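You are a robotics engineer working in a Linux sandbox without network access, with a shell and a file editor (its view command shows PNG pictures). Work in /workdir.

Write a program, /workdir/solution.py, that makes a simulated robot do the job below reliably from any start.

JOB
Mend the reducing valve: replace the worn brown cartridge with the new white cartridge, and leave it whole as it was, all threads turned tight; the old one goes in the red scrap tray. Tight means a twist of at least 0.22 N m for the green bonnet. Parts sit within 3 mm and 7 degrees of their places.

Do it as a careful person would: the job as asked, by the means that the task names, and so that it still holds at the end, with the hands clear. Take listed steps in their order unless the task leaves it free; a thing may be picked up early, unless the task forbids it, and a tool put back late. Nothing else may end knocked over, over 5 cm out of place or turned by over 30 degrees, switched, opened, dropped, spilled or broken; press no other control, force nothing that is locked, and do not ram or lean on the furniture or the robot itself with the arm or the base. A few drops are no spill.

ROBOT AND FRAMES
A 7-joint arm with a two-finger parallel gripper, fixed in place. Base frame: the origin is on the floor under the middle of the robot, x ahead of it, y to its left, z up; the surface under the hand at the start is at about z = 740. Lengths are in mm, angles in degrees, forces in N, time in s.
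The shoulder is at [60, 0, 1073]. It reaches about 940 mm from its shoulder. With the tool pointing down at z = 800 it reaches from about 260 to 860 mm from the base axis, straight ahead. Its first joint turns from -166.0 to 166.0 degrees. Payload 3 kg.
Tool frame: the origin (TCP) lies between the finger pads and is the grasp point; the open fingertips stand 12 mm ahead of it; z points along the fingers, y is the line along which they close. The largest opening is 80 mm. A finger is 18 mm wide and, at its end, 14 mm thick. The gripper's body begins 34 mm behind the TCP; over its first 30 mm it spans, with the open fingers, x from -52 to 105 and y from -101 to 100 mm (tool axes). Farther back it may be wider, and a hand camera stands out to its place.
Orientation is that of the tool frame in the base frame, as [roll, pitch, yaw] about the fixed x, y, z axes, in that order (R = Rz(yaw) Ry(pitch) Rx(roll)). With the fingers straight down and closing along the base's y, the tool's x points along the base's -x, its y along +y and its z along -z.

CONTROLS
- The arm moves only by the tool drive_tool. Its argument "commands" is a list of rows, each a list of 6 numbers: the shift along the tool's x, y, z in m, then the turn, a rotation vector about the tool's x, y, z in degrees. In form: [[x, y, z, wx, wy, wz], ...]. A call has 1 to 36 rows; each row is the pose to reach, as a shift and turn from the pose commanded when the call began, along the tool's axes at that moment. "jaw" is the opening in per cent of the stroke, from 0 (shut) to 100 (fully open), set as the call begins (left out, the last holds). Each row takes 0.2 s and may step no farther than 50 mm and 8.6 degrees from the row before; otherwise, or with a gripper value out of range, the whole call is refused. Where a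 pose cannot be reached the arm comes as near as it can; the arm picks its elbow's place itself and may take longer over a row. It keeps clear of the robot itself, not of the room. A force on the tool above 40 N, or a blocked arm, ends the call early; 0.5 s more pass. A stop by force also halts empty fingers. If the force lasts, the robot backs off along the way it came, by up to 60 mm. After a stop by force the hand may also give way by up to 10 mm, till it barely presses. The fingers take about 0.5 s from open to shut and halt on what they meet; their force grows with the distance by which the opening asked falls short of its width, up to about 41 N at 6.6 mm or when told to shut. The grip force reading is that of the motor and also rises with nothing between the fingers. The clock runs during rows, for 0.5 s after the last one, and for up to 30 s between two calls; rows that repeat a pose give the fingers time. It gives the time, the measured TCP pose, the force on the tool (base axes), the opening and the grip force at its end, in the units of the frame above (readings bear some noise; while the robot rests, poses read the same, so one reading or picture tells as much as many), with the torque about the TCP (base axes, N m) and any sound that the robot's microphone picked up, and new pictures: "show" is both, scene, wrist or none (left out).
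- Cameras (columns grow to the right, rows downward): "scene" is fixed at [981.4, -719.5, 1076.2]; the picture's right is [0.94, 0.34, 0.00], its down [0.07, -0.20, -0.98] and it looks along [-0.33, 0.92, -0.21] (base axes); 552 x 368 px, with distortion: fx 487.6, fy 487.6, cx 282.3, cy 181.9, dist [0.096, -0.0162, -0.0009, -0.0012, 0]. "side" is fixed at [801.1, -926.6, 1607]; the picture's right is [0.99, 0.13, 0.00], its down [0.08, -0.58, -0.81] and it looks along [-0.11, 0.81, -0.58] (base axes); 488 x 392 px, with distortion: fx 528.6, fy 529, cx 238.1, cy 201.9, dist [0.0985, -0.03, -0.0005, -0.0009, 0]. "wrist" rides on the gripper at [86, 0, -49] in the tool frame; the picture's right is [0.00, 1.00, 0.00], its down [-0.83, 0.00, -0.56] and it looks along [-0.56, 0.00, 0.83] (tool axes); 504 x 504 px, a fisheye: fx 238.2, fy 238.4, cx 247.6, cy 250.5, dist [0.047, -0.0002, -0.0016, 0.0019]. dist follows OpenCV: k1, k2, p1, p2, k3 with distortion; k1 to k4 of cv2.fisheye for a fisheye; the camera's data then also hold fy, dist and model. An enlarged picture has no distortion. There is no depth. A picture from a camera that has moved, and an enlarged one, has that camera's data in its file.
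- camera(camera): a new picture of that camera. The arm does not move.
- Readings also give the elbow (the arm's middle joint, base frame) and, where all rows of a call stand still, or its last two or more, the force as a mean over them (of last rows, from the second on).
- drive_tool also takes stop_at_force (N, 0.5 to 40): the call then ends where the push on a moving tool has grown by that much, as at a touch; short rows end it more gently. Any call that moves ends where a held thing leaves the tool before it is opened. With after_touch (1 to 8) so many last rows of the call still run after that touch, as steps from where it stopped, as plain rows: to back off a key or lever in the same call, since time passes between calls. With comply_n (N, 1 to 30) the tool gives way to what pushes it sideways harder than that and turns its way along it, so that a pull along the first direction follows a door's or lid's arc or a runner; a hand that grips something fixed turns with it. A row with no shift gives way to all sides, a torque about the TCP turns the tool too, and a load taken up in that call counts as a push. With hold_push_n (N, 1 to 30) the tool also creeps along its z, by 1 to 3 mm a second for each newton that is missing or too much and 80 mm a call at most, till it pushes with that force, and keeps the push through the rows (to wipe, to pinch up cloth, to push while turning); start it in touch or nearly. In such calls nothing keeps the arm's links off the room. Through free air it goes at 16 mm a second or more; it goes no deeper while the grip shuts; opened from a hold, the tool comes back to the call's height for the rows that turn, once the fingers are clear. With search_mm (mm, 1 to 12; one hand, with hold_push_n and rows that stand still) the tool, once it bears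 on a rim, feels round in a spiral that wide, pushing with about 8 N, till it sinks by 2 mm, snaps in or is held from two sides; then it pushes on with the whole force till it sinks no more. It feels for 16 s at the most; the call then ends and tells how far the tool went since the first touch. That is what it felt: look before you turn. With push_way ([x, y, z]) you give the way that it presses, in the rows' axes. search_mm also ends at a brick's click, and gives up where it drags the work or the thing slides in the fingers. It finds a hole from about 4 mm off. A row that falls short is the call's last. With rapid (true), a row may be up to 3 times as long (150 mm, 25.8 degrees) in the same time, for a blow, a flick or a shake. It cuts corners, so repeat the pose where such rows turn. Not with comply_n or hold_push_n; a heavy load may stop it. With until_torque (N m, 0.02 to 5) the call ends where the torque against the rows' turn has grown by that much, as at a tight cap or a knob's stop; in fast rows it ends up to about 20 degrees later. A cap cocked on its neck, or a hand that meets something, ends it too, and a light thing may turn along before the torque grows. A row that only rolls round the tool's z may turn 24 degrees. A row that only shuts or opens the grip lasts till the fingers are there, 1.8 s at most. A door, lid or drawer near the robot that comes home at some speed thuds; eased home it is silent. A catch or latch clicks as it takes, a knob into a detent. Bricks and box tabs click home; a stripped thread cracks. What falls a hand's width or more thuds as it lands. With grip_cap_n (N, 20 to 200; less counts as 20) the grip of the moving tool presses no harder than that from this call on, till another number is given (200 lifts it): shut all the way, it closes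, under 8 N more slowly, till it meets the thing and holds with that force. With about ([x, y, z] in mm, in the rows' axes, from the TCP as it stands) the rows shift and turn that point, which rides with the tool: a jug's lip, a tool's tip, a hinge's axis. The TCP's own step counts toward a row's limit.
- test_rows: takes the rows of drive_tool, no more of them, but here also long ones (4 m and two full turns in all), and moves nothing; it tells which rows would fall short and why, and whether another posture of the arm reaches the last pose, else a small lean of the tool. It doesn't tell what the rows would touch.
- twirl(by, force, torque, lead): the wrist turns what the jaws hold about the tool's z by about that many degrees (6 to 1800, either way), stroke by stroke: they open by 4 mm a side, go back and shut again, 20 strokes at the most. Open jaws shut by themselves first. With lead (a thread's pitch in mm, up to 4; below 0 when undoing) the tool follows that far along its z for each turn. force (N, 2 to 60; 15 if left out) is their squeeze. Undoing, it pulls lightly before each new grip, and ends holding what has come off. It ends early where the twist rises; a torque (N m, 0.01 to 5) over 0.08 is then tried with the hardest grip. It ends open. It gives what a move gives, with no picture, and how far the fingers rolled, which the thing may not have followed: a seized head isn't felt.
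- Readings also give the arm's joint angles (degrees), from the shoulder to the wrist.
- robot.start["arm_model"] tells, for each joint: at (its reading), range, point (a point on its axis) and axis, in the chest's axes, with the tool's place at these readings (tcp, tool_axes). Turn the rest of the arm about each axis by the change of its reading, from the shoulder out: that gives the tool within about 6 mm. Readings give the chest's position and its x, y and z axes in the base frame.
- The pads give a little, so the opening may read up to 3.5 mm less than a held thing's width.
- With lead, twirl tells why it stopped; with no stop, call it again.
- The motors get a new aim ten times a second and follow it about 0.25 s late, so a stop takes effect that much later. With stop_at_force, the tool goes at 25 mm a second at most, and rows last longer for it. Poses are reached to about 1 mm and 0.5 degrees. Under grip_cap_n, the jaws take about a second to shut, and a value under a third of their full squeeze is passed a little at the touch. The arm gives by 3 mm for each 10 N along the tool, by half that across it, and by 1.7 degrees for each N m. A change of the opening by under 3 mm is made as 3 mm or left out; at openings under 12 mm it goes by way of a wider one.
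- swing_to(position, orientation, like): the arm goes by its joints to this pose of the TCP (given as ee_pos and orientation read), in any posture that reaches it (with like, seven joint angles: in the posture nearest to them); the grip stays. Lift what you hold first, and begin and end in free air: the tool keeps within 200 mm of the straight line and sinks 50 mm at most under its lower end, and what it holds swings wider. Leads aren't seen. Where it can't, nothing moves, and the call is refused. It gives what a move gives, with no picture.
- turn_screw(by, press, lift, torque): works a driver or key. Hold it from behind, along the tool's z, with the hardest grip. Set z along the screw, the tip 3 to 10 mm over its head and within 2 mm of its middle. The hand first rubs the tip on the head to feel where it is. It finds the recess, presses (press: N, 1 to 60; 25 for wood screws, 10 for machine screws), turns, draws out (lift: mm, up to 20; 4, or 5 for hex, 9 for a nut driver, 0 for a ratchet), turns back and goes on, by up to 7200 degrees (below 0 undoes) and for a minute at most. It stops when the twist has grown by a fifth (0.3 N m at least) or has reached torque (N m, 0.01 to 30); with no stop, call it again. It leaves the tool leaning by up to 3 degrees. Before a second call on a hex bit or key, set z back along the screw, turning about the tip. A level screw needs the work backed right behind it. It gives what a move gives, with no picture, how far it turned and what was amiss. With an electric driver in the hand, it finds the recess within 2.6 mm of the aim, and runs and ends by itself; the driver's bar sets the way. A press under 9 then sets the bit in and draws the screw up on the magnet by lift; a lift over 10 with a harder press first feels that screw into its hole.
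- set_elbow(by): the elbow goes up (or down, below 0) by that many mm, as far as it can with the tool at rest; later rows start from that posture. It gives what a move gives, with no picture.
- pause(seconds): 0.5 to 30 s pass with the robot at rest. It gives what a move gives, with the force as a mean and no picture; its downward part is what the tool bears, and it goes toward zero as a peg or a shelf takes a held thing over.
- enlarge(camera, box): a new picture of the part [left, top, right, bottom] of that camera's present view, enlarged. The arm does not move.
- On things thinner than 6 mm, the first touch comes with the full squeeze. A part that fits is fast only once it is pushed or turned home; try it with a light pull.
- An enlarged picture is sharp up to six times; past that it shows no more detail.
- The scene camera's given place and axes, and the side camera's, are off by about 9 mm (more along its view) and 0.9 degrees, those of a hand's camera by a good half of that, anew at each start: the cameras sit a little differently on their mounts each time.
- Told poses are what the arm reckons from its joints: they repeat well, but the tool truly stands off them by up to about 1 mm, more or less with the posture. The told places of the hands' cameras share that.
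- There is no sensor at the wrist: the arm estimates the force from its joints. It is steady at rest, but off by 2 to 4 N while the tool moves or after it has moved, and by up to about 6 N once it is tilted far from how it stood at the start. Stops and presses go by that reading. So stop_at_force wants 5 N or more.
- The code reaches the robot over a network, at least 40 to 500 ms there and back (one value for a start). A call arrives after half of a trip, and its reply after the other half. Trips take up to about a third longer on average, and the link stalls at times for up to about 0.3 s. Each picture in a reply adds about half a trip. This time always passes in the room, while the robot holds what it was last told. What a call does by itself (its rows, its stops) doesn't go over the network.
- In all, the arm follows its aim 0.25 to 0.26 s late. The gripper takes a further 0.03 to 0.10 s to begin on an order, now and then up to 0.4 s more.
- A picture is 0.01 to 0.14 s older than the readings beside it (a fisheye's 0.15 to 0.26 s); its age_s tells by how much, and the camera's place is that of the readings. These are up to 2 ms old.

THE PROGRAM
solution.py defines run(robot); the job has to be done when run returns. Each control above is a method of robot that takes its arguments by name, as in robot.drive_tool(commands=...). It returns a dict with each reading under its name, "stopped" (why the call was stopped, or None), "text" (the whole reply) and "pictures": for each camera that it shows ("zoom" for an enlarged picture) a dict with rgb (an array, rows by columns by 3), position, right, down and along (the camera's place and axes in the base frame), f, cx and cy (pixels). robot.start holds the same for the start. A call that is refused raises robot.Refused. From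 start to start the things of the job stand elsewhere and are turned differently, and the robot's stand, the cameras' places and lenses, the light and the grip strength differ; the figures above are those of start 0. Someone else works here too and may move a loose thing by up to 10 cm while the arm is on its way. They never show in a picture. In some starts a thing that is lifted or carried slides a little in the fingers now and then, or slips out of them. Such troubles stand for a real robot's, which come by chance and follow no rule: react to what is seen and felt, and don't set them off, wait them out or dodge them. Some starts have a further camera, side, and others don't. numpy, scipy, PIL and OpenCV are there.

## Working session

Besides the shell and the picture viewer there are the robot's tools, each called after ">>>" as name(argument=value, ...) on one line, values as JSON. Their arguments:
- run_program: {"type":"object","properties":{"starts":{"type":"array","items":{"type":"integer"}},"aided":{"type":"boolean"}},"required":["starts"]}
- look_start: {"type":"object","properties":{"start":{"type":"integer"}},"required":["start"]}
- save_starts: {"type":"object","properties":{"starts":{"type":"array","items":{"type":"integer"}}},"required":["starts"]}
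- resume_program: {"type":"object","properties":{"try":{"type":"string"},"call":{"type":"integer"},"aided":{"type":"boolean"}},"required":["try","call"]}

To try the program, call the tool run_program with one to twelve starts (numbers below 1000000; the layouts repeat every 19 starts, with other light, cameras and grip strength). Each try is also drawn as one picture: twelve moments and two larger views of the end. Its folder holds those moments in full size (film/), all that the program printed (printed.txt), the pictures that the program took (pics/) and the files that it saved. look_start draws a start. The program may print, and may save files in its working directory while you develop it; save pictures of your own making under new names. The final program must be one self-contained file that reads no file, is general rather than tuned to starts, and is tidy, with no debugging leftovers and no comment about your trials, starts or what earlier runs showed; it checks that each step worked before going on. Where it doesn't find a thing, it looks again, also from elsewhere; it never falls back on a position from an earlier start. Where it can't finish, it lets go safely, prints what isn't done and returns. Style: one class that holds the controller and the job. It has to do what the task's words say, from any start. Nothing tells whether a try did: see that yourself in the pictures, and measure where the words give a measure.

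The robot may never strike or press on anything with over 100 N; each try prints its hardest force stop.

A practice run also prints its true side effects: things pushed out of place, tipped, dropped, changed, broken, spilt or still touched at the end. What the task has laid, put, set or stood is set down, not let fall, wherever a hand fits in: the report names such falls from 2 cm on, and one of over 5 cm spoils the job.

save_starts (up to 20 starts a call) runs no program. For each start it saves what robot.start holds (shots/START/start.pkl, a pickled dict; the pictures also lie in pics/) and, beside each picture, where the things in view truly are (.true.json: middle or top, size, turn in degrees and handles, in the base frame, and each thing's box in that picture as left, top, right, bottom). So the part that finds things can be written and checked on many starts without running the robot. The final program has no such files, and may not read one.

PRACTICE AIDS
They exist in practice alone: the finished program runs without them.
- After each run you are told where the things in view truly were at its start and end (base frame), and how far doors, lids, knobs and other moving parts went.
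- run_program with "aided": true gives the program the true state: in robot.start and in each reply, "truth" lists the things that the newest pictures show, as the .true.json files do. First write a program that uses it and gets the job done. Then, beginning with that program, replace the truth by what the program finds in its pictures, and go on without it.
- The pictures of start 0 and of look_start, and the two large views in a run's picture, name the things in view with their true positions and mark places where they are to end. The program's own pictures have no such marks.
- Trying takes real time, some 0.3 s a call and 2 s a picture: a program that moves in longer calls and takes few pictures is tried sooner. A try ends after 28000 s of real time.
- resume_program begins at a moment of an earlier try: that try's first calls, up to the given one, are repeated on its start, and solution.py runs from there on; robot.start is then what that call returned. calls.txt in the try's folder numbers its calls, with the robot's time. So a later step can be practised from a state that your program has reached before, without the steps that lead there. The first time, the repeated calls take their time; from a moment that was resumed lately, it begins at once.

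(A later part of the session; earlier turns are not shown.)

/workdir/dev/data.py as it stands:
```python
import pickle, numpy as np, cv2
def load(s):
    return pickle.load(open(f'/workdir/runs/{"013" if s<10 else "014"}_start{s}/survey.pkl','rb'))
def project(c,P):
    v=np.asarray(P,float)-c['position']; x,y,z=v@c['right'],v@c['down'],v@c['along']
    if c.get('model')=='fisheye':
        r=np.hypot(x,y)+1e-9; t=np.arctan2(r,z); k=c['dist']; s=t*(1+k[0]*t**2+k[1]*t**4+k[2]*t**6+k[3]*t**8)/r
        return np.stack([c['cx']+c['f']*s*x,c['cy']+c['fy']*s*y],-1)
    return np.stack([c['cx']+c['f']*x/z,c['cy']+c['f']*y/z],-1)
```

```bash
cd /workdir; grep -h '    err' runs/015_start3/printed.txt runs/009_start3/printed.txt | head -70 | paste - - ; cat dev/e9.py 2>/dev/null | head -50
```

```text
    err [-0.4 -0.4 -0.7] [0. 0. 0.]	    err [1.  0.5 0.2] [-0.1  -0.03  0.  ]
    err [1.  0.7 0.5] [-0.16 -0.16 -0.  ]	    err [1.1 0.2 0.4] [-0.16 -0.16 -0.  ]
    err [0.1 0.3 0. ] [-0.19 -0.06  0.5 ]	    err [0.  0.4 0.1] [-0.06 -0.13  0.5 ]
    err [ 0.1  0.1 -0.4] [-0.06 -0.13  0.4 ]	    err [ 0.1 -2.4  0.1] [-0.13  0.38  0.  ]
    err [ 0.2 -1.6 -0.3] [-0.16  0.47 -0.5 ]	    err [ 0.2 -1.5 -0.1] [-0.08  0.53 -0.3 ]
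    err [ 0.7 -2.2  3.8] [ 0.67 -0.77 -0.1 ]	    err [0.3 0.1 0.1] [-0.16  0.48  0.  ]
    err [0.2 0.7 0.2] [-0.12  0.38  0.4 ]	    err [0.4 0.8 0. ] [-0.06  0.51  0.2 ]
    err [-0.1 -0.2 -0.3] [-0.   0.  -0.1]	    err [-1.1 -0.7  0. ] [ 0.03 -0.09 -0.  ]
    err [-0.8  0.   0.3] [-0.1  -0.35 -0.2 ]	    err [-0.8 -0.3 -0.3] [-0.25 -0.19 -0.2 ]
    err [-0.8 -0.3  0.5] [-0.16 -0.16 -0.3 ]	    err [-1.2 -0.4 -0.4] [-0.16 -0.16 -0.3 ]
    err [-0.6 -0.3 -0.5] [-0.25 -0.19 -0.3 ]	    err [-0.6 -0.8  0.1] [-0.22 -0.28 -0.3 ]
    err [-0.3  0.6 -0.2] [-0.1  -0.03  0.1 ]	    err [-0.3  0.8 -0.8] [-0.1  -0.03 -0.  ]
    err [ 0.3 -0.2 -0.6] [0.19 0.06 0.  ]	    err [ 0.   0.4 -0.5] [ 0.13 -0.06  0.  ]
    err [-0.3  0.3 -1.1] [ 0.13 -0.06  0.  ]	    err [ 0.   0.9 -0.5] [ 0.06  0.13 -0.  ]
    err [-0.6  0.9 -1.1] [ 0.   0.  -0.1]	    err [-0.6  0.5 -0.6] [0. 0. 0.]
    err [ 0.  -1.1 -0.1] [-0.  -0.  -0.1]	    err [-0.3 -0.6  0.3] [-0.1  -0.03 -0.  ]
    err [ 0.1  1.  -0.1] [ 0.13 -0.06 -0.1 ]	    err [-0.2 -0.2 -0.5] [ 0.13 -0.06 -0.1 ]
    err [0.4 0.3 0. ] [ 0.13 -0.06 -0.1 ]	    err [ 0.3  0.2 -0.8] [ 0.06  0.13 -0.1 ]
    err [-0.1 -0.8 -0.4] [-0.03  0.1   0.  ]	    err [ 0.4 -0.5 -0.3] [-0.06  0.19  0.  ]
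def run(robot):
    x=Y(robot)
    x.jaw(60); x.sync(); x.rel([0,0,5],hold=2); x.sync()
    x.go([584.6,192.6,884],down(60),hold=2); x.sync()
    x.go([584.6,192.6,884],down(60),hold=2)
    x.jaw(0,n=1)
    tot=0
    for j,a in enumerate([20,20,20,20,10,10,5]+[3]*14):
        tot+=a
        o=x.note(robot.drive_tool(commands=[[0,0,0.002*a/360,0,0,a]]*3,show='wrist' if j%3==2 else 'none'))
        print('S',tot,o['ee_pos'],o['orientation'][2],o['force'],o['moment'],o['stopped'],[l for l in o['text'].split('\n') if 'heard' in l],x.T.get('green bonnet',{}).get('yaw'),x.T.get('reducing valve body',{}).get('yaw'))
    o=x.jaw(60)
```

```bash
cd /workdir; cat > dev/m2.py <<'E'
import pickle,numpy as np
from data import load
for s in range(19):
    d=pickle.load(open(f'/workdir/shots/{s}/start.pkl','rb')); T=load(s)['T']
    f=lambda n: (T[n]['centre'][:2],T[n]['yaw']) if n in T else None
    w=d['pictures']['wrist']
    print(s,d['ee_pos'],d['orientation'][2],[l for l in d['text'].split('\n') if 'chest p' in l][0][15:],f('reducing valve body'),f('white cartridge'),f('red scrap tray'),round(w['f']))
print(d.keys()); print(d['arm_model'])
E
cd dev; python3 m2.py; grep -i -h 'stopped\|force\|touch' ../runs/009_start3/printed.txt | grep -o '| .*' | cut -c1-330 | sed -E 's/[0-9.]+/N/g' | sort | uniq -c | sort -rn | head -12
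```

```text
0 [416.2, 249.0, 1059.6] -179.9  [-0.1, -0.2, 1072.9] ([762.0, 157.0], -39.0) ([910.0, -138.0], -7.0) ([547.0, 301.0], -45.0) 238
1 [371.1, -126.6, 1111.3] -180.0  [-0.1, 0.1, 1073.2] ([755.0, 218.0], -78.0) ([812.0, 2.0], -155.0) ([553.0, 427.0], -45.0) 238
2 [526.0, 24.6, 1137.0] -180.0  [-0.1, 0.0, 1073.2] ([657.0, 166.0], -63.0) ([900.0, -25.0], -78.0) ([505.0, 376.0], -47.0) 238
3 [377.2, 304.9, 1083.4] -179.9  [0.1, 0.1, 1073.0] ([585.0, 192.0], -32.0) ([730.0, -27.0], -2.0) ([440.0, 388.0], -47.0) 238
4 [305.6, 377.2, 1135.9] 180.0  [-0.1, 0.0, 1073.1] ([526.0, 252.0], -57.0) ([733.0, 40.0], 176.0) ([390.0, 468.0], -46.0) 238
5 [427.0, 240.9, 1050.0] -180.0  [0.0, 0.2, 1072.9] ([734.0, 242.0], -52.0) ([915.0, 83.0], -20.0) ([585.0, 426.0], -46.0) 238
6 [339.1, 356.5, 1115.8] -179.8  [0.1, 0.1, 1073.1] ([644.0, 431.0], -31.0) ([742.0, 253.0], 8.0) ([447.0, 537.0], -42.0) 238
7 [480.6, -89.7, 1087.9] -179.9  [-0.1, -0.2, 1072.9] ([712.0, 198.0], -43.0) ([857.0, 54.0], 141.0) ([548.0, 344.0], -42.0) 238
8 [369.2, 315.2, 1101.5] -180.0  [-0.0, -0.1, 1072.8] ([644.0, 222.0], -52.0) ([741.0, 330.0], -82.0) ([514.0, 448.0], -47.0) 238
9 [383.2, 248.7, 1088.0] -180.0  [-0.1, 0.2, 1072.8] ([565.0, 172.0], -43.0) ([779.0, 56.0], -141.0) ([435.0, 411.0], -48.0) 238
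10 [137.9, 395.3, 1084.8] 179.8  [0.0, -0.1, 1072.9] ([669.0, 294.0], -36.0) ([785.0, 55.0], 0.0) ([443.0, 499.0], -45.0) 238
11 [419.6, 39.0, 1132.9] 179.9  [-0.2, 0.0, 1072.8] ([712.0, 182.0], -54.0) ([788.0, 286.0], -149.0) ([561.0, 439.0], -47.0) 238
12 [513.1, -48.4, 1141.8] -179.9  [-0.1, -0.0, 1073.1] ([702.0, 194.0], -75.0) ([803.0, -10.0], 9.0) ([474.0, 404.0], -44.0) 238
13 [206.3, 424.6, 1137.4] -180.0  [0.1, 0.2, 1073.0] ([709.0, 205.0], -53.0) ([853.0, 111.0], 24.0) ([491.0, 414.0], -47.0) 238
14 [423.3, 13.3, 1117.2] -179.9  [0.0, 0.1, 1072.8] ([629.0, 142.0], -41.0) ([836.0, 93.0], -22.0) ([470.0, 362.0], -47.0) 238
15 [488.7, 256.0, 1115.7] -180.0  [-0.1, -0.0, 1073.1] ([633.0, 269.0], -77.0) ([717.0, 26.0], 51.0) ([456.0, 418.0], -44.0) 238
16 [421.3, 9.7, 1117.2] -179.7  [0.1, -0.1, 1073.2] ([667.0, 209.0], -77.0) ([858.0, -73.0], 75.0) ([536.0, 390.0], -48.0) 238
17 [365.7, 267.3, 1095.4] 180.0  [-0.2, -0.0, 1072.8] ([682.0, 154.0], -36.0) ([830.0, 205.0], 154.0) ([532.0, 389.0], -41.0) 238
18 [382.5, -104.2, 1063.1] 179.8  [-0.0, -0.0, 1073.1] ([658.0, 261.0], -47.0) ([730.0, 55.0], -173.0) ([446.0, 481.0], -49.0) 238
dict_keys(['stopped', 'text', 'time', 'ee_pos', 'orientation', 'force', 'moment', 'finger_gap', 'finger_force', 'joint angles', 'elbow', 'chest position', 'chest axes', 'pictures', 'arm_model'])
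{'at': [-17.07, -37.59, -0.79, 154.99, -0.61, 62.73, -17.2], 'range': [[-164.0, 164.0], [-99.0, 99.0], [-164.0, 164.0], [6.0, 174.0], [-164.0, 164.0], [-33.0, 179.0], [-209.0, 119.0]], 'point': [[60.0, 0.0, 0.0], [60.0, 0.0, 0.0], [-124.3, 56.6, 250.4], [-62.1, 36.3, 300.7], [299.1, -78.0, 197.2], [299.1, -78.0, 197.2], [382.8, -104.4, 90.0]], 'axis': [[0.0, 0.0, 1.0], [0.2935, 0.956, 0.0], [-0.5832, 0.179, 0.7924], [0.3039, 0.9527, 0.0084], [0.847, -0.2661, -0.4602], [0.2992, 0.9542, -0.001], [-0.0025, -0.0003, -1.0]], 'slides': [False, False, False, False, False, False, False], 'tcp': [382.6, -104.4, -10.0], 'tool_axes': [[-1.0, 0.0037, 0.0025], [0.0037, 1.0, -0.0003], [-0.0025, -0.0003, -1.0]]}
      5 | None ['mean force: [-N, N, N]', "joints allow a turn about the tool's z of: [N, -N]", 'stops so far: N, the hardest at N N']
      3 | stopped in row N: the force on the tool changed by as much as was asked; the commanded pose now lies on the row's line, as far along as the tool got ["joints allow a turn about the tool's z of: [N, -N]", 'stops so far: N, the hardest at N N', "stopped in row N: the force on the tool changed by as much as was asked; th
      2 | stopped in row N: the force on the tool changed by as much as was asked; the commanded pose now lies on the row's line, as far along as the tool got ["joints allow a turn about the tool's z of: [N, -N]", 'stops so far: N, the hardest at N N', "stopped in row N: the force on the tool changed by as much as was asked; 
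      2 | None ['mean force: [N, N, N]', "joints allow a turn about the tool's z of: [N, -N]", 'stops so far: N, the hardest at N N']
      2 | None ['mean force: [N, N, -N]', "joints allow a turn about the tool's z of: [N, -N]", 'stops so far: N, the hardest at N N']
      1 | stopped in row N: the force on the tool changed by as much as was asked; the commanded pose now lies on the row's line, as far along as the tool got ["joints allow a turn about the tool's z of: [N, -N]", 'stops so far: N, the hardest at N N', "stopped in row N: the force on the tool changed by as much as was asked; the
      1 | None ['mean force: [-N, -N, N]', "joints allow a turn about the tool's z of: [N, -N]", 'stops so far: N, the hardest at N N']
```

```bash
cd /workdir/dev; cat > c1.py <<'E'
from data import load,project
import numpy as np,cv2
np.set_printoptions(precision=2,suppress=True,linewidth=200)
def at(c,P):
    u=project(c,np.array(P,float)); 
    if not (5<u[0]<498 and 5<u[1]<380): return np.full(3,np.nan)
    return cv2.getRectSubPix(c['rgb'].astype(np.float32),(3,3),tuple(u)).mean((0,1))
def hsv(c,g):
    h=cv2.cvtColor((c/g).astype(np.float32)[None,None],cv2.COLOR_RGB2HSV)[0,0]; return '%3.0f %.2f %.1f'%tuple(h)
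for s in range(19):
    d=load(s);T=d['T']; c=d['D'][1]['cam']
    V=np.array(T['reducing valve body']['centre'][:2]); W=T['white cartridge']['centre'][:2]; R=T['red scrap tray']['centre'][:2]
    B=T['grey kitting board']; a=np.radians(B['yaw']); uv=lambda u,v:np.array(B['centre'][:2])+u*np.array([np.cos(a),np.sin(a)])+v*np.array([-np.sin(a),np.cos(a)])
    g=np.nanmedian([at(c,[*uv(u,v),749]) for u,v in((-380,-220),(-200,-230),(200,-230),(200,100),(-150,20),(150,0))],0)
    im=c['rgb'][60:300,100:400].reshape(-1,3); 
    print(s,g.round(),np.median(im,0),[np.median(e['cam']['rgb'][60:300,100:400]) for e in d['D'][:3]],'|',' | '.join(hsv(at(c,P),g) for P in ([*V,917],[*V,855],[*R,753],[*W,790],[*uv(-470,-100),740],[*uv(-200,70),760])))
E
python3 c1.py
```

```text
0 [108. 106. 109.] [114. 113. 116.] [np.float64(128.0), np.float64(114.0), np.float64(129.0)] |   5 0.51 1.9 | 140 0.53 0.9 |   3 0.81 2.0 |  31 0.10 0.8 | 177 0.27 1.3 |  35 0.12 2.0
1 [93. 88. 89.] [105.  96.  95.] [np.float64(99.0), np.float64(98.0), np.float64(117.0)] |   2 0.35 0.7 | 139 0.51 1.9 |   3 0.84 2.0 |  52 0.07 1.1 | 177 0.27 1.2 |  33 0.14 2.6
2 [79. 74. 73.] [78. 73. 72.] [np.float64(80.0), np.float64(74.0), np.float64(101.0)] |   3 0.81 2.3 |  82 0.51 1.6 |   2 0.80 1.9 | 202 0.01 1.6 | 180 0.27 1.2 |  33 0.11 2.1
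3 [89. 84. 83.] [91. 88. 86.] [np.float64(57.0), np.float64(89.0), np.float64(93.0)] |   4 0.82 2.5 |  45 0.84 2.6 |   3 0.82 2.0 |  47 0.05 1.8 | 174 0.25 1.5 |  36 0.13 2.5
4 [93. 87. 89.] [93. 88. 88.] [np.float64(68.0), np.float64(90.0), np.float64(114.0)] |   4 0.81 2.0 |  48 0.67 2.5 |   3 0.83 1.5 |  51 0.06 1.7 |  32 0.05 1.0 |  40 0.15 2.2
5 [100. 105. 113.] [103. 109. 116.] [np.float64(102.0), np.float64(112.0), np.float64(135.0)] |   3 0.82 2.2 | 144 0.56 1.2 |   3 0.83 1.8 |  34 0.08 1.4 | 178 0.27 1.0 |  34 0.13 1.9
6 [95. 87. 89.] [99. 95. 97.] [np.float64(99.0), np.float64(97.0), np.float64(91.0)] |   5 0.78 2.7 | 141 0.49 2.1 |   4 0.83 1.9 |  99 0.05 2.7 |  76 0.01 1.2 |  41 0.11 2.4
7 [70. 68. 67.] [70. 71. 69.] [np.float64(71.0), np.float64(70.0), np.float64(121.0)] |   4 0.83 2.6 | 141 0.52 1.9 |   3 0.84 1.9 |  34 0.12 2.6 | 177 0.26 1.2 |  30 0.16 2.2
8 [85. 78. 74.] [74. 70. 67.] [np.float64(55.0), np.float64(70.0), np.float64(72.0)] |   3 0.84 2.4 |  82 0.54 1.8 |   3 0.83 1.9 |  41 0.04 2.6 | 183 0.29 1.3 |  33 0.10 2.1
9 [67. 62. 63.] [69. 65. 65.] [np.float64(70.0), np.float64(66.0), np.float64(97.0)] |   4 0.84 2.6 |  41 0.96 2.7 |   3 0.85 1.9 |  28 0.09 1.8 | 178 0.26 1.3 |  36 0.15 2.5
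10 [92. 88. 92.] [97. 93. 97.] [np.float64(106.0), np.float64(96.0), np.float64(114.0)] |   4 0.82 2.4 | 137 0.49 1.5 |   3 0.83 2.1 |  43 0.10 1.3 | 178 0.28 1.6 |  38 0.12 2.4
11 [99. 94. 94.] [ 99. 104. 102.] [np.float64(91.0), np.float64(102.0), np.float64(115.0)] |   4 0.78 2.1 | 144 0.56 1.3 |   4 0.84 1.8 |  68 0.05 2.2 | 174 0.27 1.0 |  42 0.10 1.9
12 [75. 80. 78.] [72. 79. 83.] [np.float64(60.0), np.float64(79.0), np.float64(99.0)] |   2 0.82 2.3 | 145 0.51 1.9 |   2 0.81 2.2 | 349 0.05 1.3 | 191 0.32 1.2 |   9 0.07 2.8
13 [67. 68. 67.] [73. 74. 73.] [np.float64(67.0), np.float64(74.0), np.float64(106.0)] |   4 0.81 2.5 | 126 0.43 1.7 |   3 0.85 2.1 |  33 0.08 2.4 | 179 0.25 1.2 |  34 0.12 2.6
14 [67. 70. 75.] [71. 75. 79.] [np.float64(90.0), np.float64(75.0), np.float64(110.0)] |   3 0.82 2.5 |  43 0.87 3.2 |   3 0.81 2.1 |  38 0.11 2.2 | 174 0.29 1.3 |  37 0.14 2.2
15 [81. 80. 76.] [77. 79. 75.] [np.float64(71.0), np.float64(77.0), np.float64(92.0)] |   3 0.66 3.0 | 141 0.47 2.1 |   4 0.85 2.1 |  40 0.04 1.7 | 182 0.26 1.2 |  23 0.11 2.2
16 [102.  96.  96.] [104. 102. 102.] [np.float64(104.0), np.float64(103.0), np.float64(120.0)] |   3 0.81 2.0 | 124 0.43 1.2 |   3 0.83 1.9 |  49 0.06 1.7 | 173 0.26 1.1 |  41 0.12 1.7
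17 [103. 102. 106.] [108. 106. 110.] [np.float64(116.0), np.float64(108.0), np.float64(130.0)] |   3 0.82 2.2 |  59 0.62 1.4 |   4 0.83 1.9 |  40 0.08 2.2 | 171 0.23 1.1 |  33 0.14 1.8
18 [90. 86. 85.] [94. 93. 94.] [np.float64(86.0), np.float64(94.0), np.float64(122.0)] |   5 0.84 1.8 | 140 0.49 1.8 |   3 0.84 1.8 |  41 0.07 1.7 | 186 0.28 1.2 |  33 0.11 2.1
```

```bash
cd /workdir
cat > dev/s1.py <<'E'
from data import load
import numpy as np,cv2,time
from types import SimpleNamespace as Record
from scipy import ndimage
from scipy.spatial.transform import Rotation
np.set_printoptions(precision=1,suppress=True,linewidth=200)
HUES={'red':(2,14,.55),'brown':(22,12,.3),'brass':(38,14,.45),'yellow':(48,14,.55),'green':(140,22,.33),'blue':(220,18,.45)}
class S:
    floor=749.;cell=2.5
    def __init__(s):
        xs,ys=np.meshgrid(np.arange(150,1100,s.cell),np.arange(-450,800,s.cell),indexing='ij'); s.grid=np.stack([xs,ys,0*xs+s.floor],-1)
    def view(s,c):
        return Record(eye=np.array(c['position']),axes=np.array([c['right'],c['down'],c['along']]).T,focal=np.array([c['f'],c['fy']]),centre=np.array([c['cx'],c['cy']]),dist=c['dist'],rgb=c['rgb'])
    def colours(s,v):
        h,sat,val=cv2.split(cv2.cvtColor((cv2.GaussianBlur(v.rgb,(0,0),.7)/s.grey).astype(np.float32),cv2.COLOR_RGB2HSV))
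        m={k:(np.abs((h-a+180)%360-180)<b)&(sat>c)&(val>.25) for k,(a,b,c) in HUES.items()}
        m['white']=(sat<.25)&(val>1.45); m['black']=val<.6; m['grey']=(sat<.13)&(val>.4)&(val<1.6)
        return m
    def lookup(s,v,img,P):
        q=(P-v.eye)@v.axes; r=np.hypot(q[...,0],q[...,1])+1e-9; t=np.arctan2(r,q[...,2]); k=v.dist
        u=v.centre+v.focal*q[...,:2]*(t*(1+k[0]*t**2+k[1]*t**4+k[2]*t**6+k[3]*t**8)/r)[...,None]
        d=q@np.array([[0,1,0],[-.83,0,-.56],[-.56,0,.83]])
        seen=(t<1.0)&(-d[...,0]<3.3*d[...,2])&((-d[...,0]<1.2*d[...,2])|(np.abs(d[...,1])>-.5*d[...,0]))
        u=u.astype(np.float32)
        return np.where(seen,cv2.remap(img.astype(np.float32),u[...,0],u[...,1],cv2.INTER_LINEAR),np.nan)
    def vote(s,colour,height,blur):
        L=np.array([s.lookup(v,v.col[colour],s.grid+[0,0,height]) for v in s.views])
        m=np.nansum(L,0)/np.maximum((~np.isnan(L)).sum(0),1)
        return cv2.GaussianBlur(m.astype(np.float32),(0,0),blur/s.cell)
    def peak(s,m):
        i=np.unravel_index(m.argmax(),m.shape); return s.grid[i],m[i]
if __name__=='__main__':
  tiles=[]
  for n in range(19):
    d=load(n);T=d['T']; s=S(); s.views=[s.view(e['cam']) for e in d['D'][:3]]; t0=time.time()
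    s.grey=np.median(np.vstack([v.rgb[60:300,100:400].reshape(-1,3) for v in s.views]),0)
    for v in s.views: v.col=s.colours(v)
    tr=lambda k:np.array(T[k]['centre'][:2])
    V,sv=s.peak(s.vote('red',168,8)*s.vote('green',95,12))
    R,sr=s.peak(s.vote('red',18,30))
    ring=s.vote('black',22,12)
    m=s.vote('white',42,5)*ring
    W,sw=s.peak(m); m2=m*(np.linalg.norm(s.grid-W,axis=2)>40); W2,sw2=s.peak(m2)
    print(n,V[:2]-tr('reducing valve body'),round(sv,2),'tray',R[:2]-tr('red scrap tray'),round(sr,2),'white',W[:2]-tr('white cartridge'),round(sw,2),round(sw2,2),round(time.time()-t0,1))
    im=np.dstack([s.vote('white',0,1),s.vote('grey',0,1),s.vote('black',0,1)])[::-1,::-1]
    tiles.append((im*255).astype(np.uint8))
  tiles.append(tiles[0]*0)
  cv2.imwrite('/workdir/pics/m.png',cv2.resize(np.vstack([np.hstack(tiles[i:i+4]) for i in range(0,20,4)]),None,fx=.9,fy=.9)[...,::-1])
E
cd dev; python3 s1.py
```

```text
0 [ -9.5 -14.5] 0.89 tray [  0.5 -11. ] 0.92 white [-40.  445.5] 0.24 0.21 0.3
1 [-15.   -5.5] 0.9 tray [-3.   0.5] 0.92 white [-19.5  -4.5] 0.25 0.23 0.4
2 [-7. -6.] 0.85 tray [ 5.  -3.5] 0.92 white [-292.5  165. ] 0.1 0.05 0.3
3 [-7.5 -2. ] 0.69 tray [2.5 2. ] 0.92 white [-10.   2.] 0.25 0.19 0.4
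4 [ 1.5 -4.5] 0.37 tray [12.5  2. ] 0.92 white [-383.   -37.5] 0.15 0.15 0.3
5 [-9. -7.] 0.89 tray [2.5 4. ] 0.92 white [-12.5  -5.5] 0.25 0.22 0.3
6 [ 1. -1.] 0.8 tray [3.  0.5] 0.93 white [-7.  -5.5] 0.09 0.04 0.3
7 [-4.5 -0.5] 0.9 tray [4.5 3.5] 0.93 white [-7.   8.5] 0.11 0.11 0.3
8 [-6.5 -4.5] 0.86 tray [ 3.5 -0.5] 0.93 white [-138.5 -145. ] 0.12 0.04 0.3
9 [-7.5  0.5] 0.44 tray [5.  1.5] 0.92 white [-16.5  14. ] 0.13 0.06 0.3
10 [-4. -9.] 0.89 tray [ 4.5 -1.5] 0.92 white [-15. -10.] 0.23 0.1 0.3
11 [ 0.5 -2. ] 0.9 tray [9.  8.5] 0.93 white [-428. -271.] 0.13 0.13 0.3
12 [-7.  1.] 0.88 tray [-4.   3.5] 0.93 white [-13.   5.] 0.24 0.1 0.3
13 [-9.  0.] 0.82 tray [1.5 3.5] 0.92 white [ 169.5 -561. ] 0.17 0.13 0.3
14 [-9. -2.] 0.76 tray [ 2.5 -2. ] 0.92 white [-16.   -0.5] 0.18 0.08 0.3
15 [4.5 1. ] 0.87 tray [11.5  7. ] 0.93 white [-4.5  1.5] 0.25 0.14 0.4
16 [-7.  1.] 0.88 tray [1.5 5. ] 0.93 white [-13.   10.5] 0.18 0.11 0.3
17 [-9.5 -4. ] 0.85 tray [ 0.5 -1.5] 0.92 white [-517.5  -72.5] 0.1 0.09 0.3
18 [-3.  -3.5] 0.89 tray [6.5 4. ] 0.93 white [-7.5  0. ] 0.19 0.17 0.3
```

View /workdir/pics/m.png

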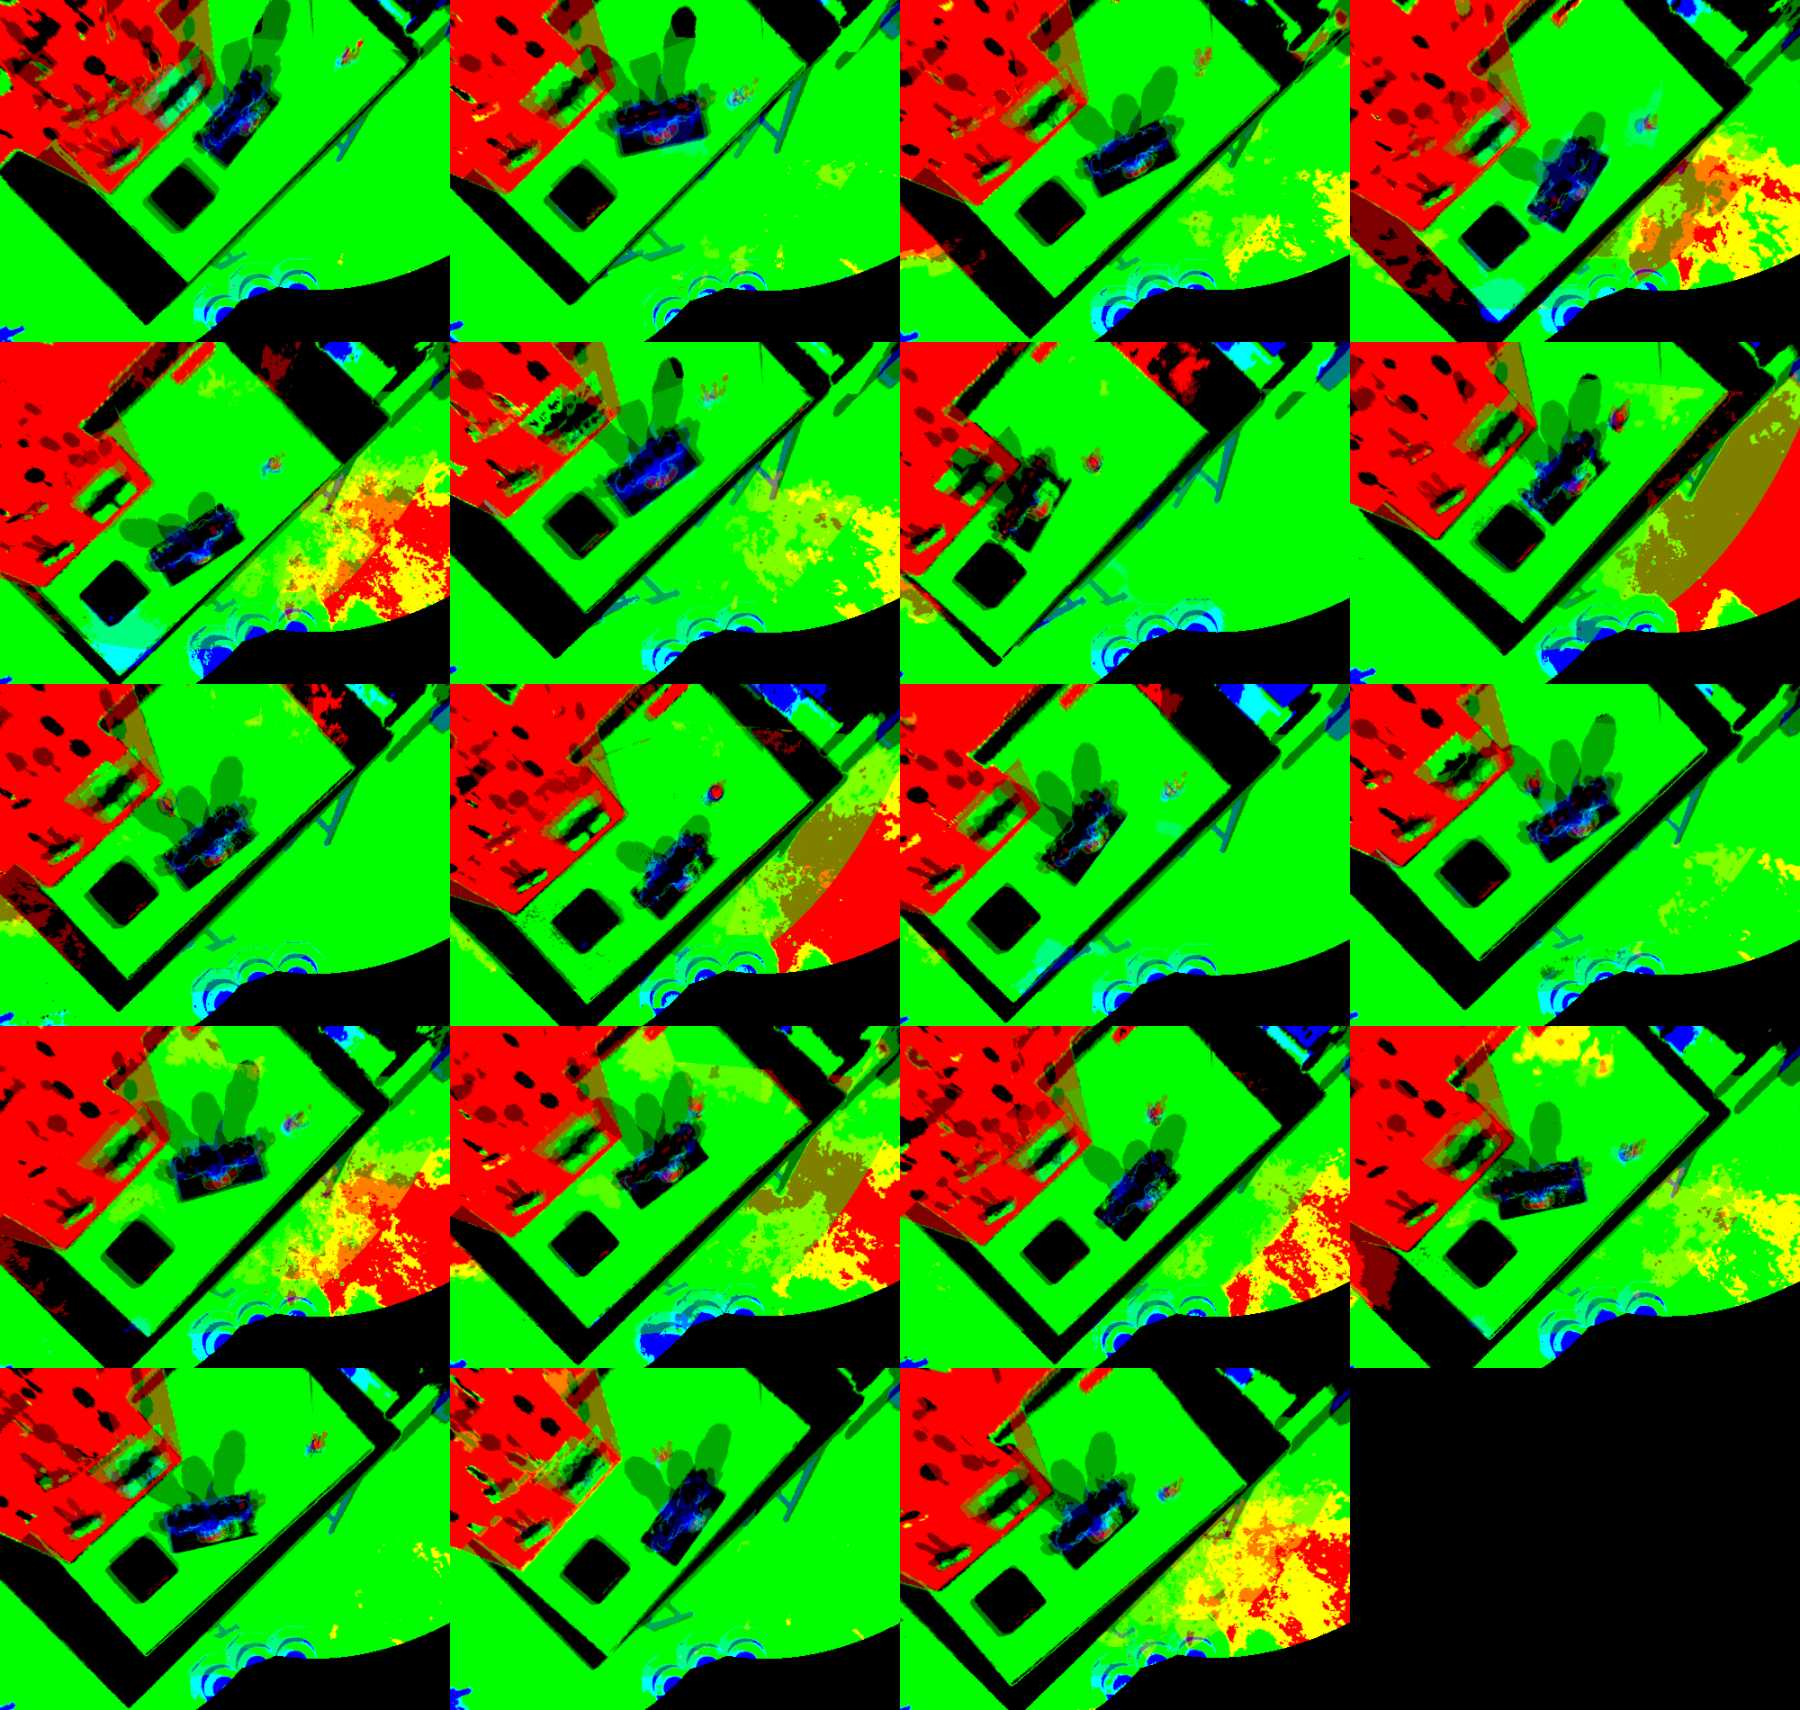

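```bash
cd /workdir/dev; cat > m3.py <<'E'
from data import load,project
import numpy as np,cv2
rows=[]
for s in range(19):
    d=load(s);W=d['T']['white cartridge']['centre']; r=[]
    for e in d['D'][:3]:
        u=project(e['cam'],np.array(W)); r.append(cv2.resize(cv2.getRectSubPix(e['cam']['rgb'],(60,60),tuple(u)),(150,150),interpolation=cv2.INTER_CUBIC))
    rows.append(np.hstack(r))
rows.append(rows[0]*0)
cv2.imwrite('/workdir/pics/m.png',np.vstack([np.hstack(rows[i:i+4]) for i in range(0,20,4)])[...,::-1])
E
python3 m3.py
```

```text
(no output)
```

View /workdir/pics/m.png

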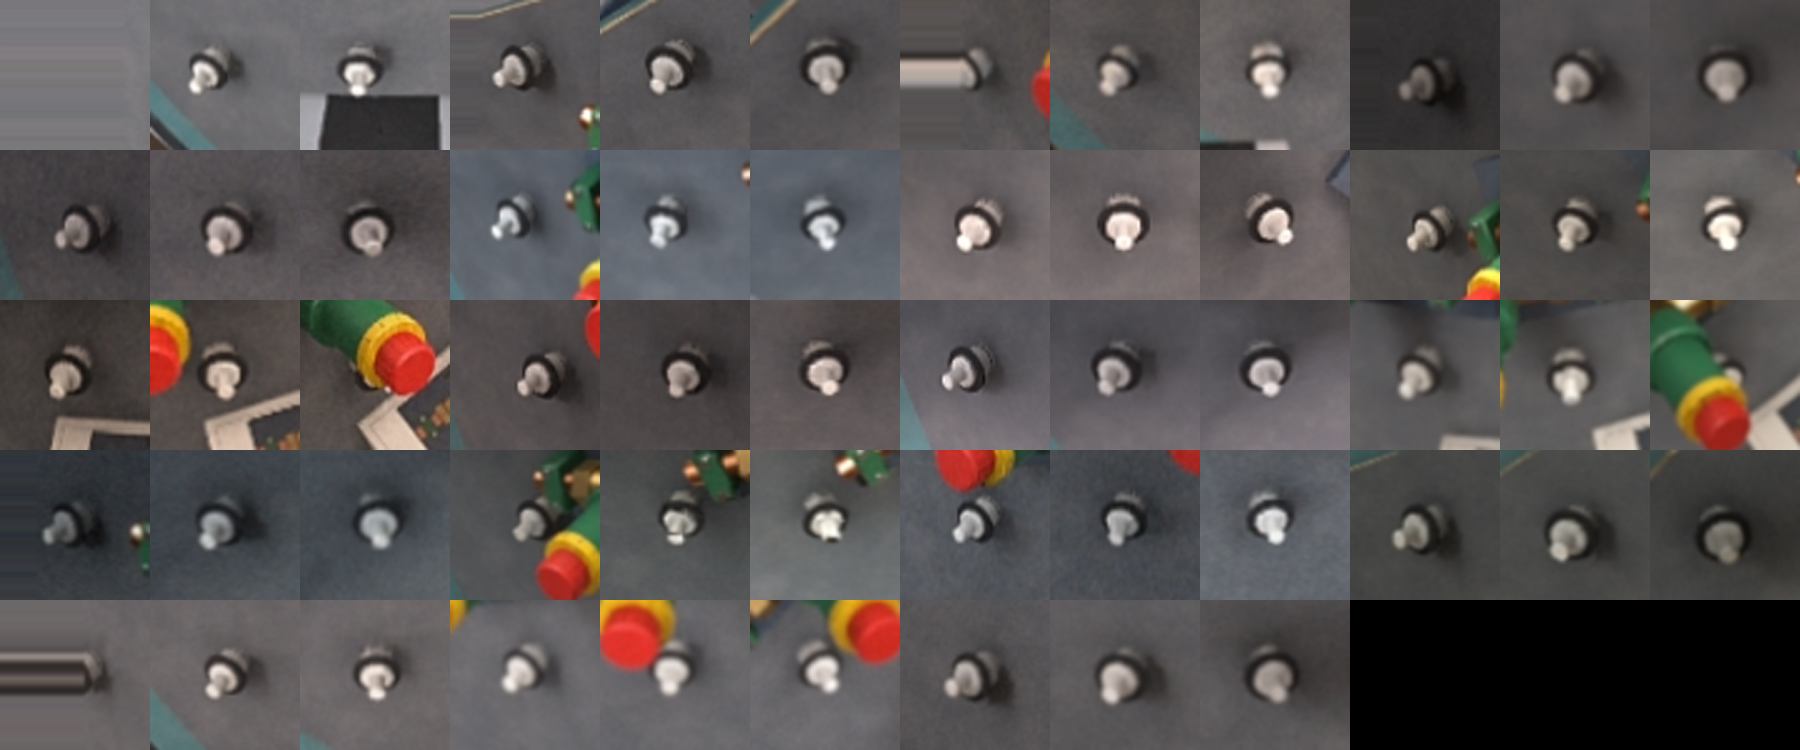

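```bash
cd /workdir; grep -h -v '| None' runs/0{04,06,07,08,09,10,11}_start3/printed.txt | grep '| ' | sed -E 's/ q \[[^]]*\]//; s/\["joints allow.*stops so far[^,]*,[^,]*,//; s/\[.mean force.*//' | cut -c1-420 | awk 'NR<=22'; sed -n 1,60p dev/e6.py
```

```text
touch t 30.0 p [379.6, 300.1, 763.6] o [-179.9, 0.1, -161.9] F [0.1, 0.6, 2.5] M [0.1, 0.01, -0.03] gap 32.9 32.5 | stopped in row 6: the force on the tool changed by as much as was asked; the commanded pose now lies on the row's line, as far along as the tool got ["joints allow a turn about the tool's z of: [140.0, -280.0]", "stopped in row 6: the force on the tool changed by as much as was asked; the commanded pose
touch t 57.1 p [329.2, 350.4, 761.0] o [-180.0, 0.2, -162.3] F [0.1, 0.5, 1.4] M [0.09, 0.07, -0.01] gap 45.1 32.9 | stopped in row 6: the force on the tool changed by as much as was asked; the commanded pose now lies on the row's line, as far along as the tool got ["joints allow a turn about the tool's z of: [130.0, -290.0]", "stopped in row 6: the force on the tool changed by as much as was asked; the commanded pos
touch t 219.5 p [739.6, 100.0, 822.9] o [179.9, -0.1, -162.2] F [-0.8, 0.9, 0.1] M [0.02, 0.0, -0.03] gap 42.8 31.9 | stopped in row 6: the force on the tool changed by as much as was asked; the commanded pose now lies on the row's line, as far along as the tool got ["joints allow a turn about the tool's z of: [150.0, -220.0]", "stopped in row 6: the force on the tool changed by as much as was asked; the commanded po
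touch t 250.4 p [640.8, -0.8, 761.2] o [179.9, 0.0, -162.4] F [-0.2, 0.3, 0.5] M [0.09, 0.08, -0.16] gap 31.6 32.8 | stopped in row 6: the force on the tool changed by as much as was asked; the commanded pose now lies on the row's line, as far along as the tool got ["joints allow a turn about the tool's z of: [170.0, -230.0]", "stopped in row 6: the force on the tool changed by as much as was asked; the commanded pos
touch t 278.6 p [560.7, 59.5, 779.6] o [179.7, 0.1, -162.2] F [-0.4, -1.7, 2.2] M [0.31, -0.1, -0.04] gap 24.0 32.6 | stopped in row 7: the force on the tool changed by as much as was asked; the commanded pose now lies on the row's line, as far along as the tool got ["joints allow a turn about the tool's z of: [170.0, -240.0]", "stopped in row 7: the force on the tool changed by as much as was asked; the commanded po
go t 305.9 p [679.5, 50.8, 773.6] o [179.9, 0.0, -162.1] F [0.1, 0.0, 0.1] M [0.11, -0.06, -0.1] gap 43.2 33.2 | stopped in row 6: the force on the tool passed its limit at 93 N (the readings are from after the stop); the commanded pose is now the measured one  'stopped in row 6: the force on the tool passed its limit at 93 N (the readings are from after the stop); the commanded pose is now the measured one']
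touch t 307.3 p [679.7, 50.7, 773.3] o [179.7, -0.2, -162.0] F [-0.7, 0.9, 2.4] M [0.26, 0.0, -0.12] gap 43.2 32.5 | stopped in row 3: the force on the tool changed by as much as was asked; the commanded pose now lies on the row's line, as far along as the tool got  "stopped in row 3: the force on the tool changed by as much as was asked; the commanded pose now lies on the row's line, as far along as the tool got"]
touch t 335.5 p [440.6, 387.4, 804.0] o [179.9, 0.4, -162.1] F [0.8, 1.9, 2.0] M [0.0, 0.06, -0.06] gap 12.8 32.6 | stopped in row 5: the force on the tool changed by as much as was asked; the commanded pose now lies on the row's line, as far along as the tool got  "stopped in row 5: the force on the tool changed by as much as was asked; the commanded pose now lies on the row's line, as far along as the tool got"]
insert white cartridge t 366.9 p [584.5, 194.3, 850.2] o [-180.0, 0.5, -161.5] F [-0.7, 2.2, 2.7] M [0.17, 0.1, -0.02] gap 12.9 33.6 | stopped in row 11: the force on the tool changed by as much as was asked; the commanded pose now lies on the row's line, as far along as the tool got  "stopped in row 11: the force on the tool changed by as much as was asked; the commanded pose now lies on the row's line, as far along
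go t 378.7 p [681.4, 46.7, 809.7] o [178.2, -0.1, 119.9] F [-0.9, 1.0, 1.0] M [0.05, -0.05, -0.2] gap 65.0 0.0 | stopped in row 1: the force on the tool changed by as much as was asked; the commanded pose now lies on the row's line, as far along as the tool got  "stopped in row 1: the force on the tool changed by as much as was asked; the commanded pose now lies on the row's line, as far along as the tool got"]
insert blue slip ring t 388.8 p [584.8, 193.5, 867.2] o [179.9, -0.5, -161.8] F [-0.6, 0.1, 1.4] M [0.08, 0.02, -0.02] gap 0.0 25.4 | stopped in row 5: the force on the tool changed by as much as was asked; the commanded pose now lies on the row's line, as far along as the tool got  "stopped in row 5: the force on the tool changed by as much as was asked; the commanded pose now lies on the row's line, as far along as
insert steel spring t 409.9 p [584.0, 191.7, 885.3] o [-179.8, 0.1, -162.3] F [-0.9, 0.8, 0.7] M [0.1, 0.0, 0.02] gap 24.0 33.2 | stopped in row 6: the force on the tool changed by as much as was asked; the commanded pose now lies on the row's line, as far along as the tool got  "stopped in row 6: the force on the tool changed by as much as was asked; the commanded pose now lies on the row's line, as far along as the
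insert brass spring cup t 432.6 p [584.1, 193.6, 877.1] o [179.9, 0.1, -162.0] F [-0.8, 1.0, 1.7] M [0.03, 0.08, 0.03] gap 31.6 32.8 | stopped in row 9: the force on the tool changed by as much as was asked; the commanded pose now lies on the row's line, as far along as the tool got  "stopped in row 9: the force on the tool changed by as much as was asked; the commanded pose now lies on the row's line, as far along a
insert green bonnet t 457.7 p [584.5, 194.7, 894.7] o [-179.6, -0.2, -162.0] F [0.8, 4.4, 0.1] M [-0.18, -0.11, 0.04] gap 43.8 33.1 | stopped in row 17: the force on the tool changed by as much as was asked; the commanded pose now lies on the row's line, as far along as the tool got  "stopped in row 17: the force on the tool changed by as much as was asked; the commanded pose now lies on the row's line, as far along 
def run(robot):
    x=X(robot)
    for i in range(12):
        x.note(robot.drive_tool(commands=[[0,0,-0.003,0,0,0]]*3,show='wrist'),'pull')
        print('   ',[(x.T[k]['centre'],x.T[k]['tilt'],x.T[k]['foot_top_z']) for k in ('reducing valve body','worn brown cartridge')])
```

```bash
cd /workdir; cat dev/e11.py; cat dev/e8.py | head -60; cat runs/015_start3/pics/$(ls runs/015_start3/pics | grep zoom.json | tail -2 | head -1)
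```

```text
def run(robot):
    x=Y(robot); D=[]
    def keep(o,tag):
        x.note(o); c=list(o['pictures'].values())[0]
        D.append(dict(tag=tag,cam=c,ee=o.get('ee_pos'),ori=o.get('orientation'),p=x.p.copy(),R=x.R.copy(),q=x.last['joint angles']))
        return c
    x.pic('scene')
    x.go([x.cp[0],x.cp[1],1120],jaw=0)
    for az in (45,20,-5):
        a=np.radians(az)
        x.go([60+500*np.cos(a),500*np.sin(a),1120],down(az),hold=1)
        keep(robot.camera(camera='wrist'),'survey')
    V=np.array(x.T['red setting knob']['centre']); az=np.degrees(np.arctan2(V[1],V[0]-60))
    x.go([V[0],V[1],1080],down(az),jaw=100)
    for dy,h,back in ((0,1010,0),(-70,965,0),(10,965,30),(90,965,0),(170,985,0)):
        R=down(az+dy); P=np.array([V[0],V[1],h])-back*R[:,0]
        x.go(P,R,hold=1)
        c=x.pic(); u=x.proj(c,[V[0],V[1],885]); hh=c['f']*60/np.linalg.norm(np.array([V[0],V[1],885])-c['position'])
        keep(robot.enlarge(camera='wrist',box=[int(u[0]-hh),int(u[1]-hh),int(u[0]+hh),int(u[1]+hh)]),'calib')
    pickle.dump(dict(D=D,T=x.T,start={k:v for k,v in robot.start.items() if k!='pictures'},wrist={k:v for k,v in robot.start['pictures']['wrist'].items() if k!='rgb'}),open('survey.pkl','wb'))
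    print('done')
def run(robot):
    x=Y(robot)
    V=x.p.copy()
    x.note(robot.drive_tool(commands=[[0]*6],jaw=70),'open')
    x.go([584.3,192.7,893],down(18+60),deg=8)
    for k in range(14):
        x.jaw(0,n=1)
        # clockwise from above = positive about tool z
        for j in range(4):
            o=x.note(robot.drive_tool(commands=[[0,0,0.002*15*i/360,0,0,15*i] for i in (1,2)]+[[0,0,0.002*30/360,0,0,30]]*2,show='wrist' if j==3 else 'none'))
            print(k,j,o['ee_pos'],o['orientation'],o['force'],o['moment'],o['stopped'],[l for l in o['text'].split('\n') if 'heard' in l])
            if abs(o['moment'][2])>0.6: break
        print('  T',x.T['green bonnet'],x.T['reducing valve body']['yaw'])
        if abs(o['moment'][2])>0.6: break
        x.jaw(56)
        x.note(robot.drive_tool(commands=[[0,0,0,0,0,-20*i] for i in range(1,7)]))
{"position": [534.8, 35.6, 876.4], "right": [-0.0846, 0.9964, 0.0012], "down": [0.8241, 0.0693, 0.5621], "along": [0.5601, 0.0486, -0.827], "f": 1342.9, "cx": 246.2, "cy": -138.6, "age_s": 0.192}
```

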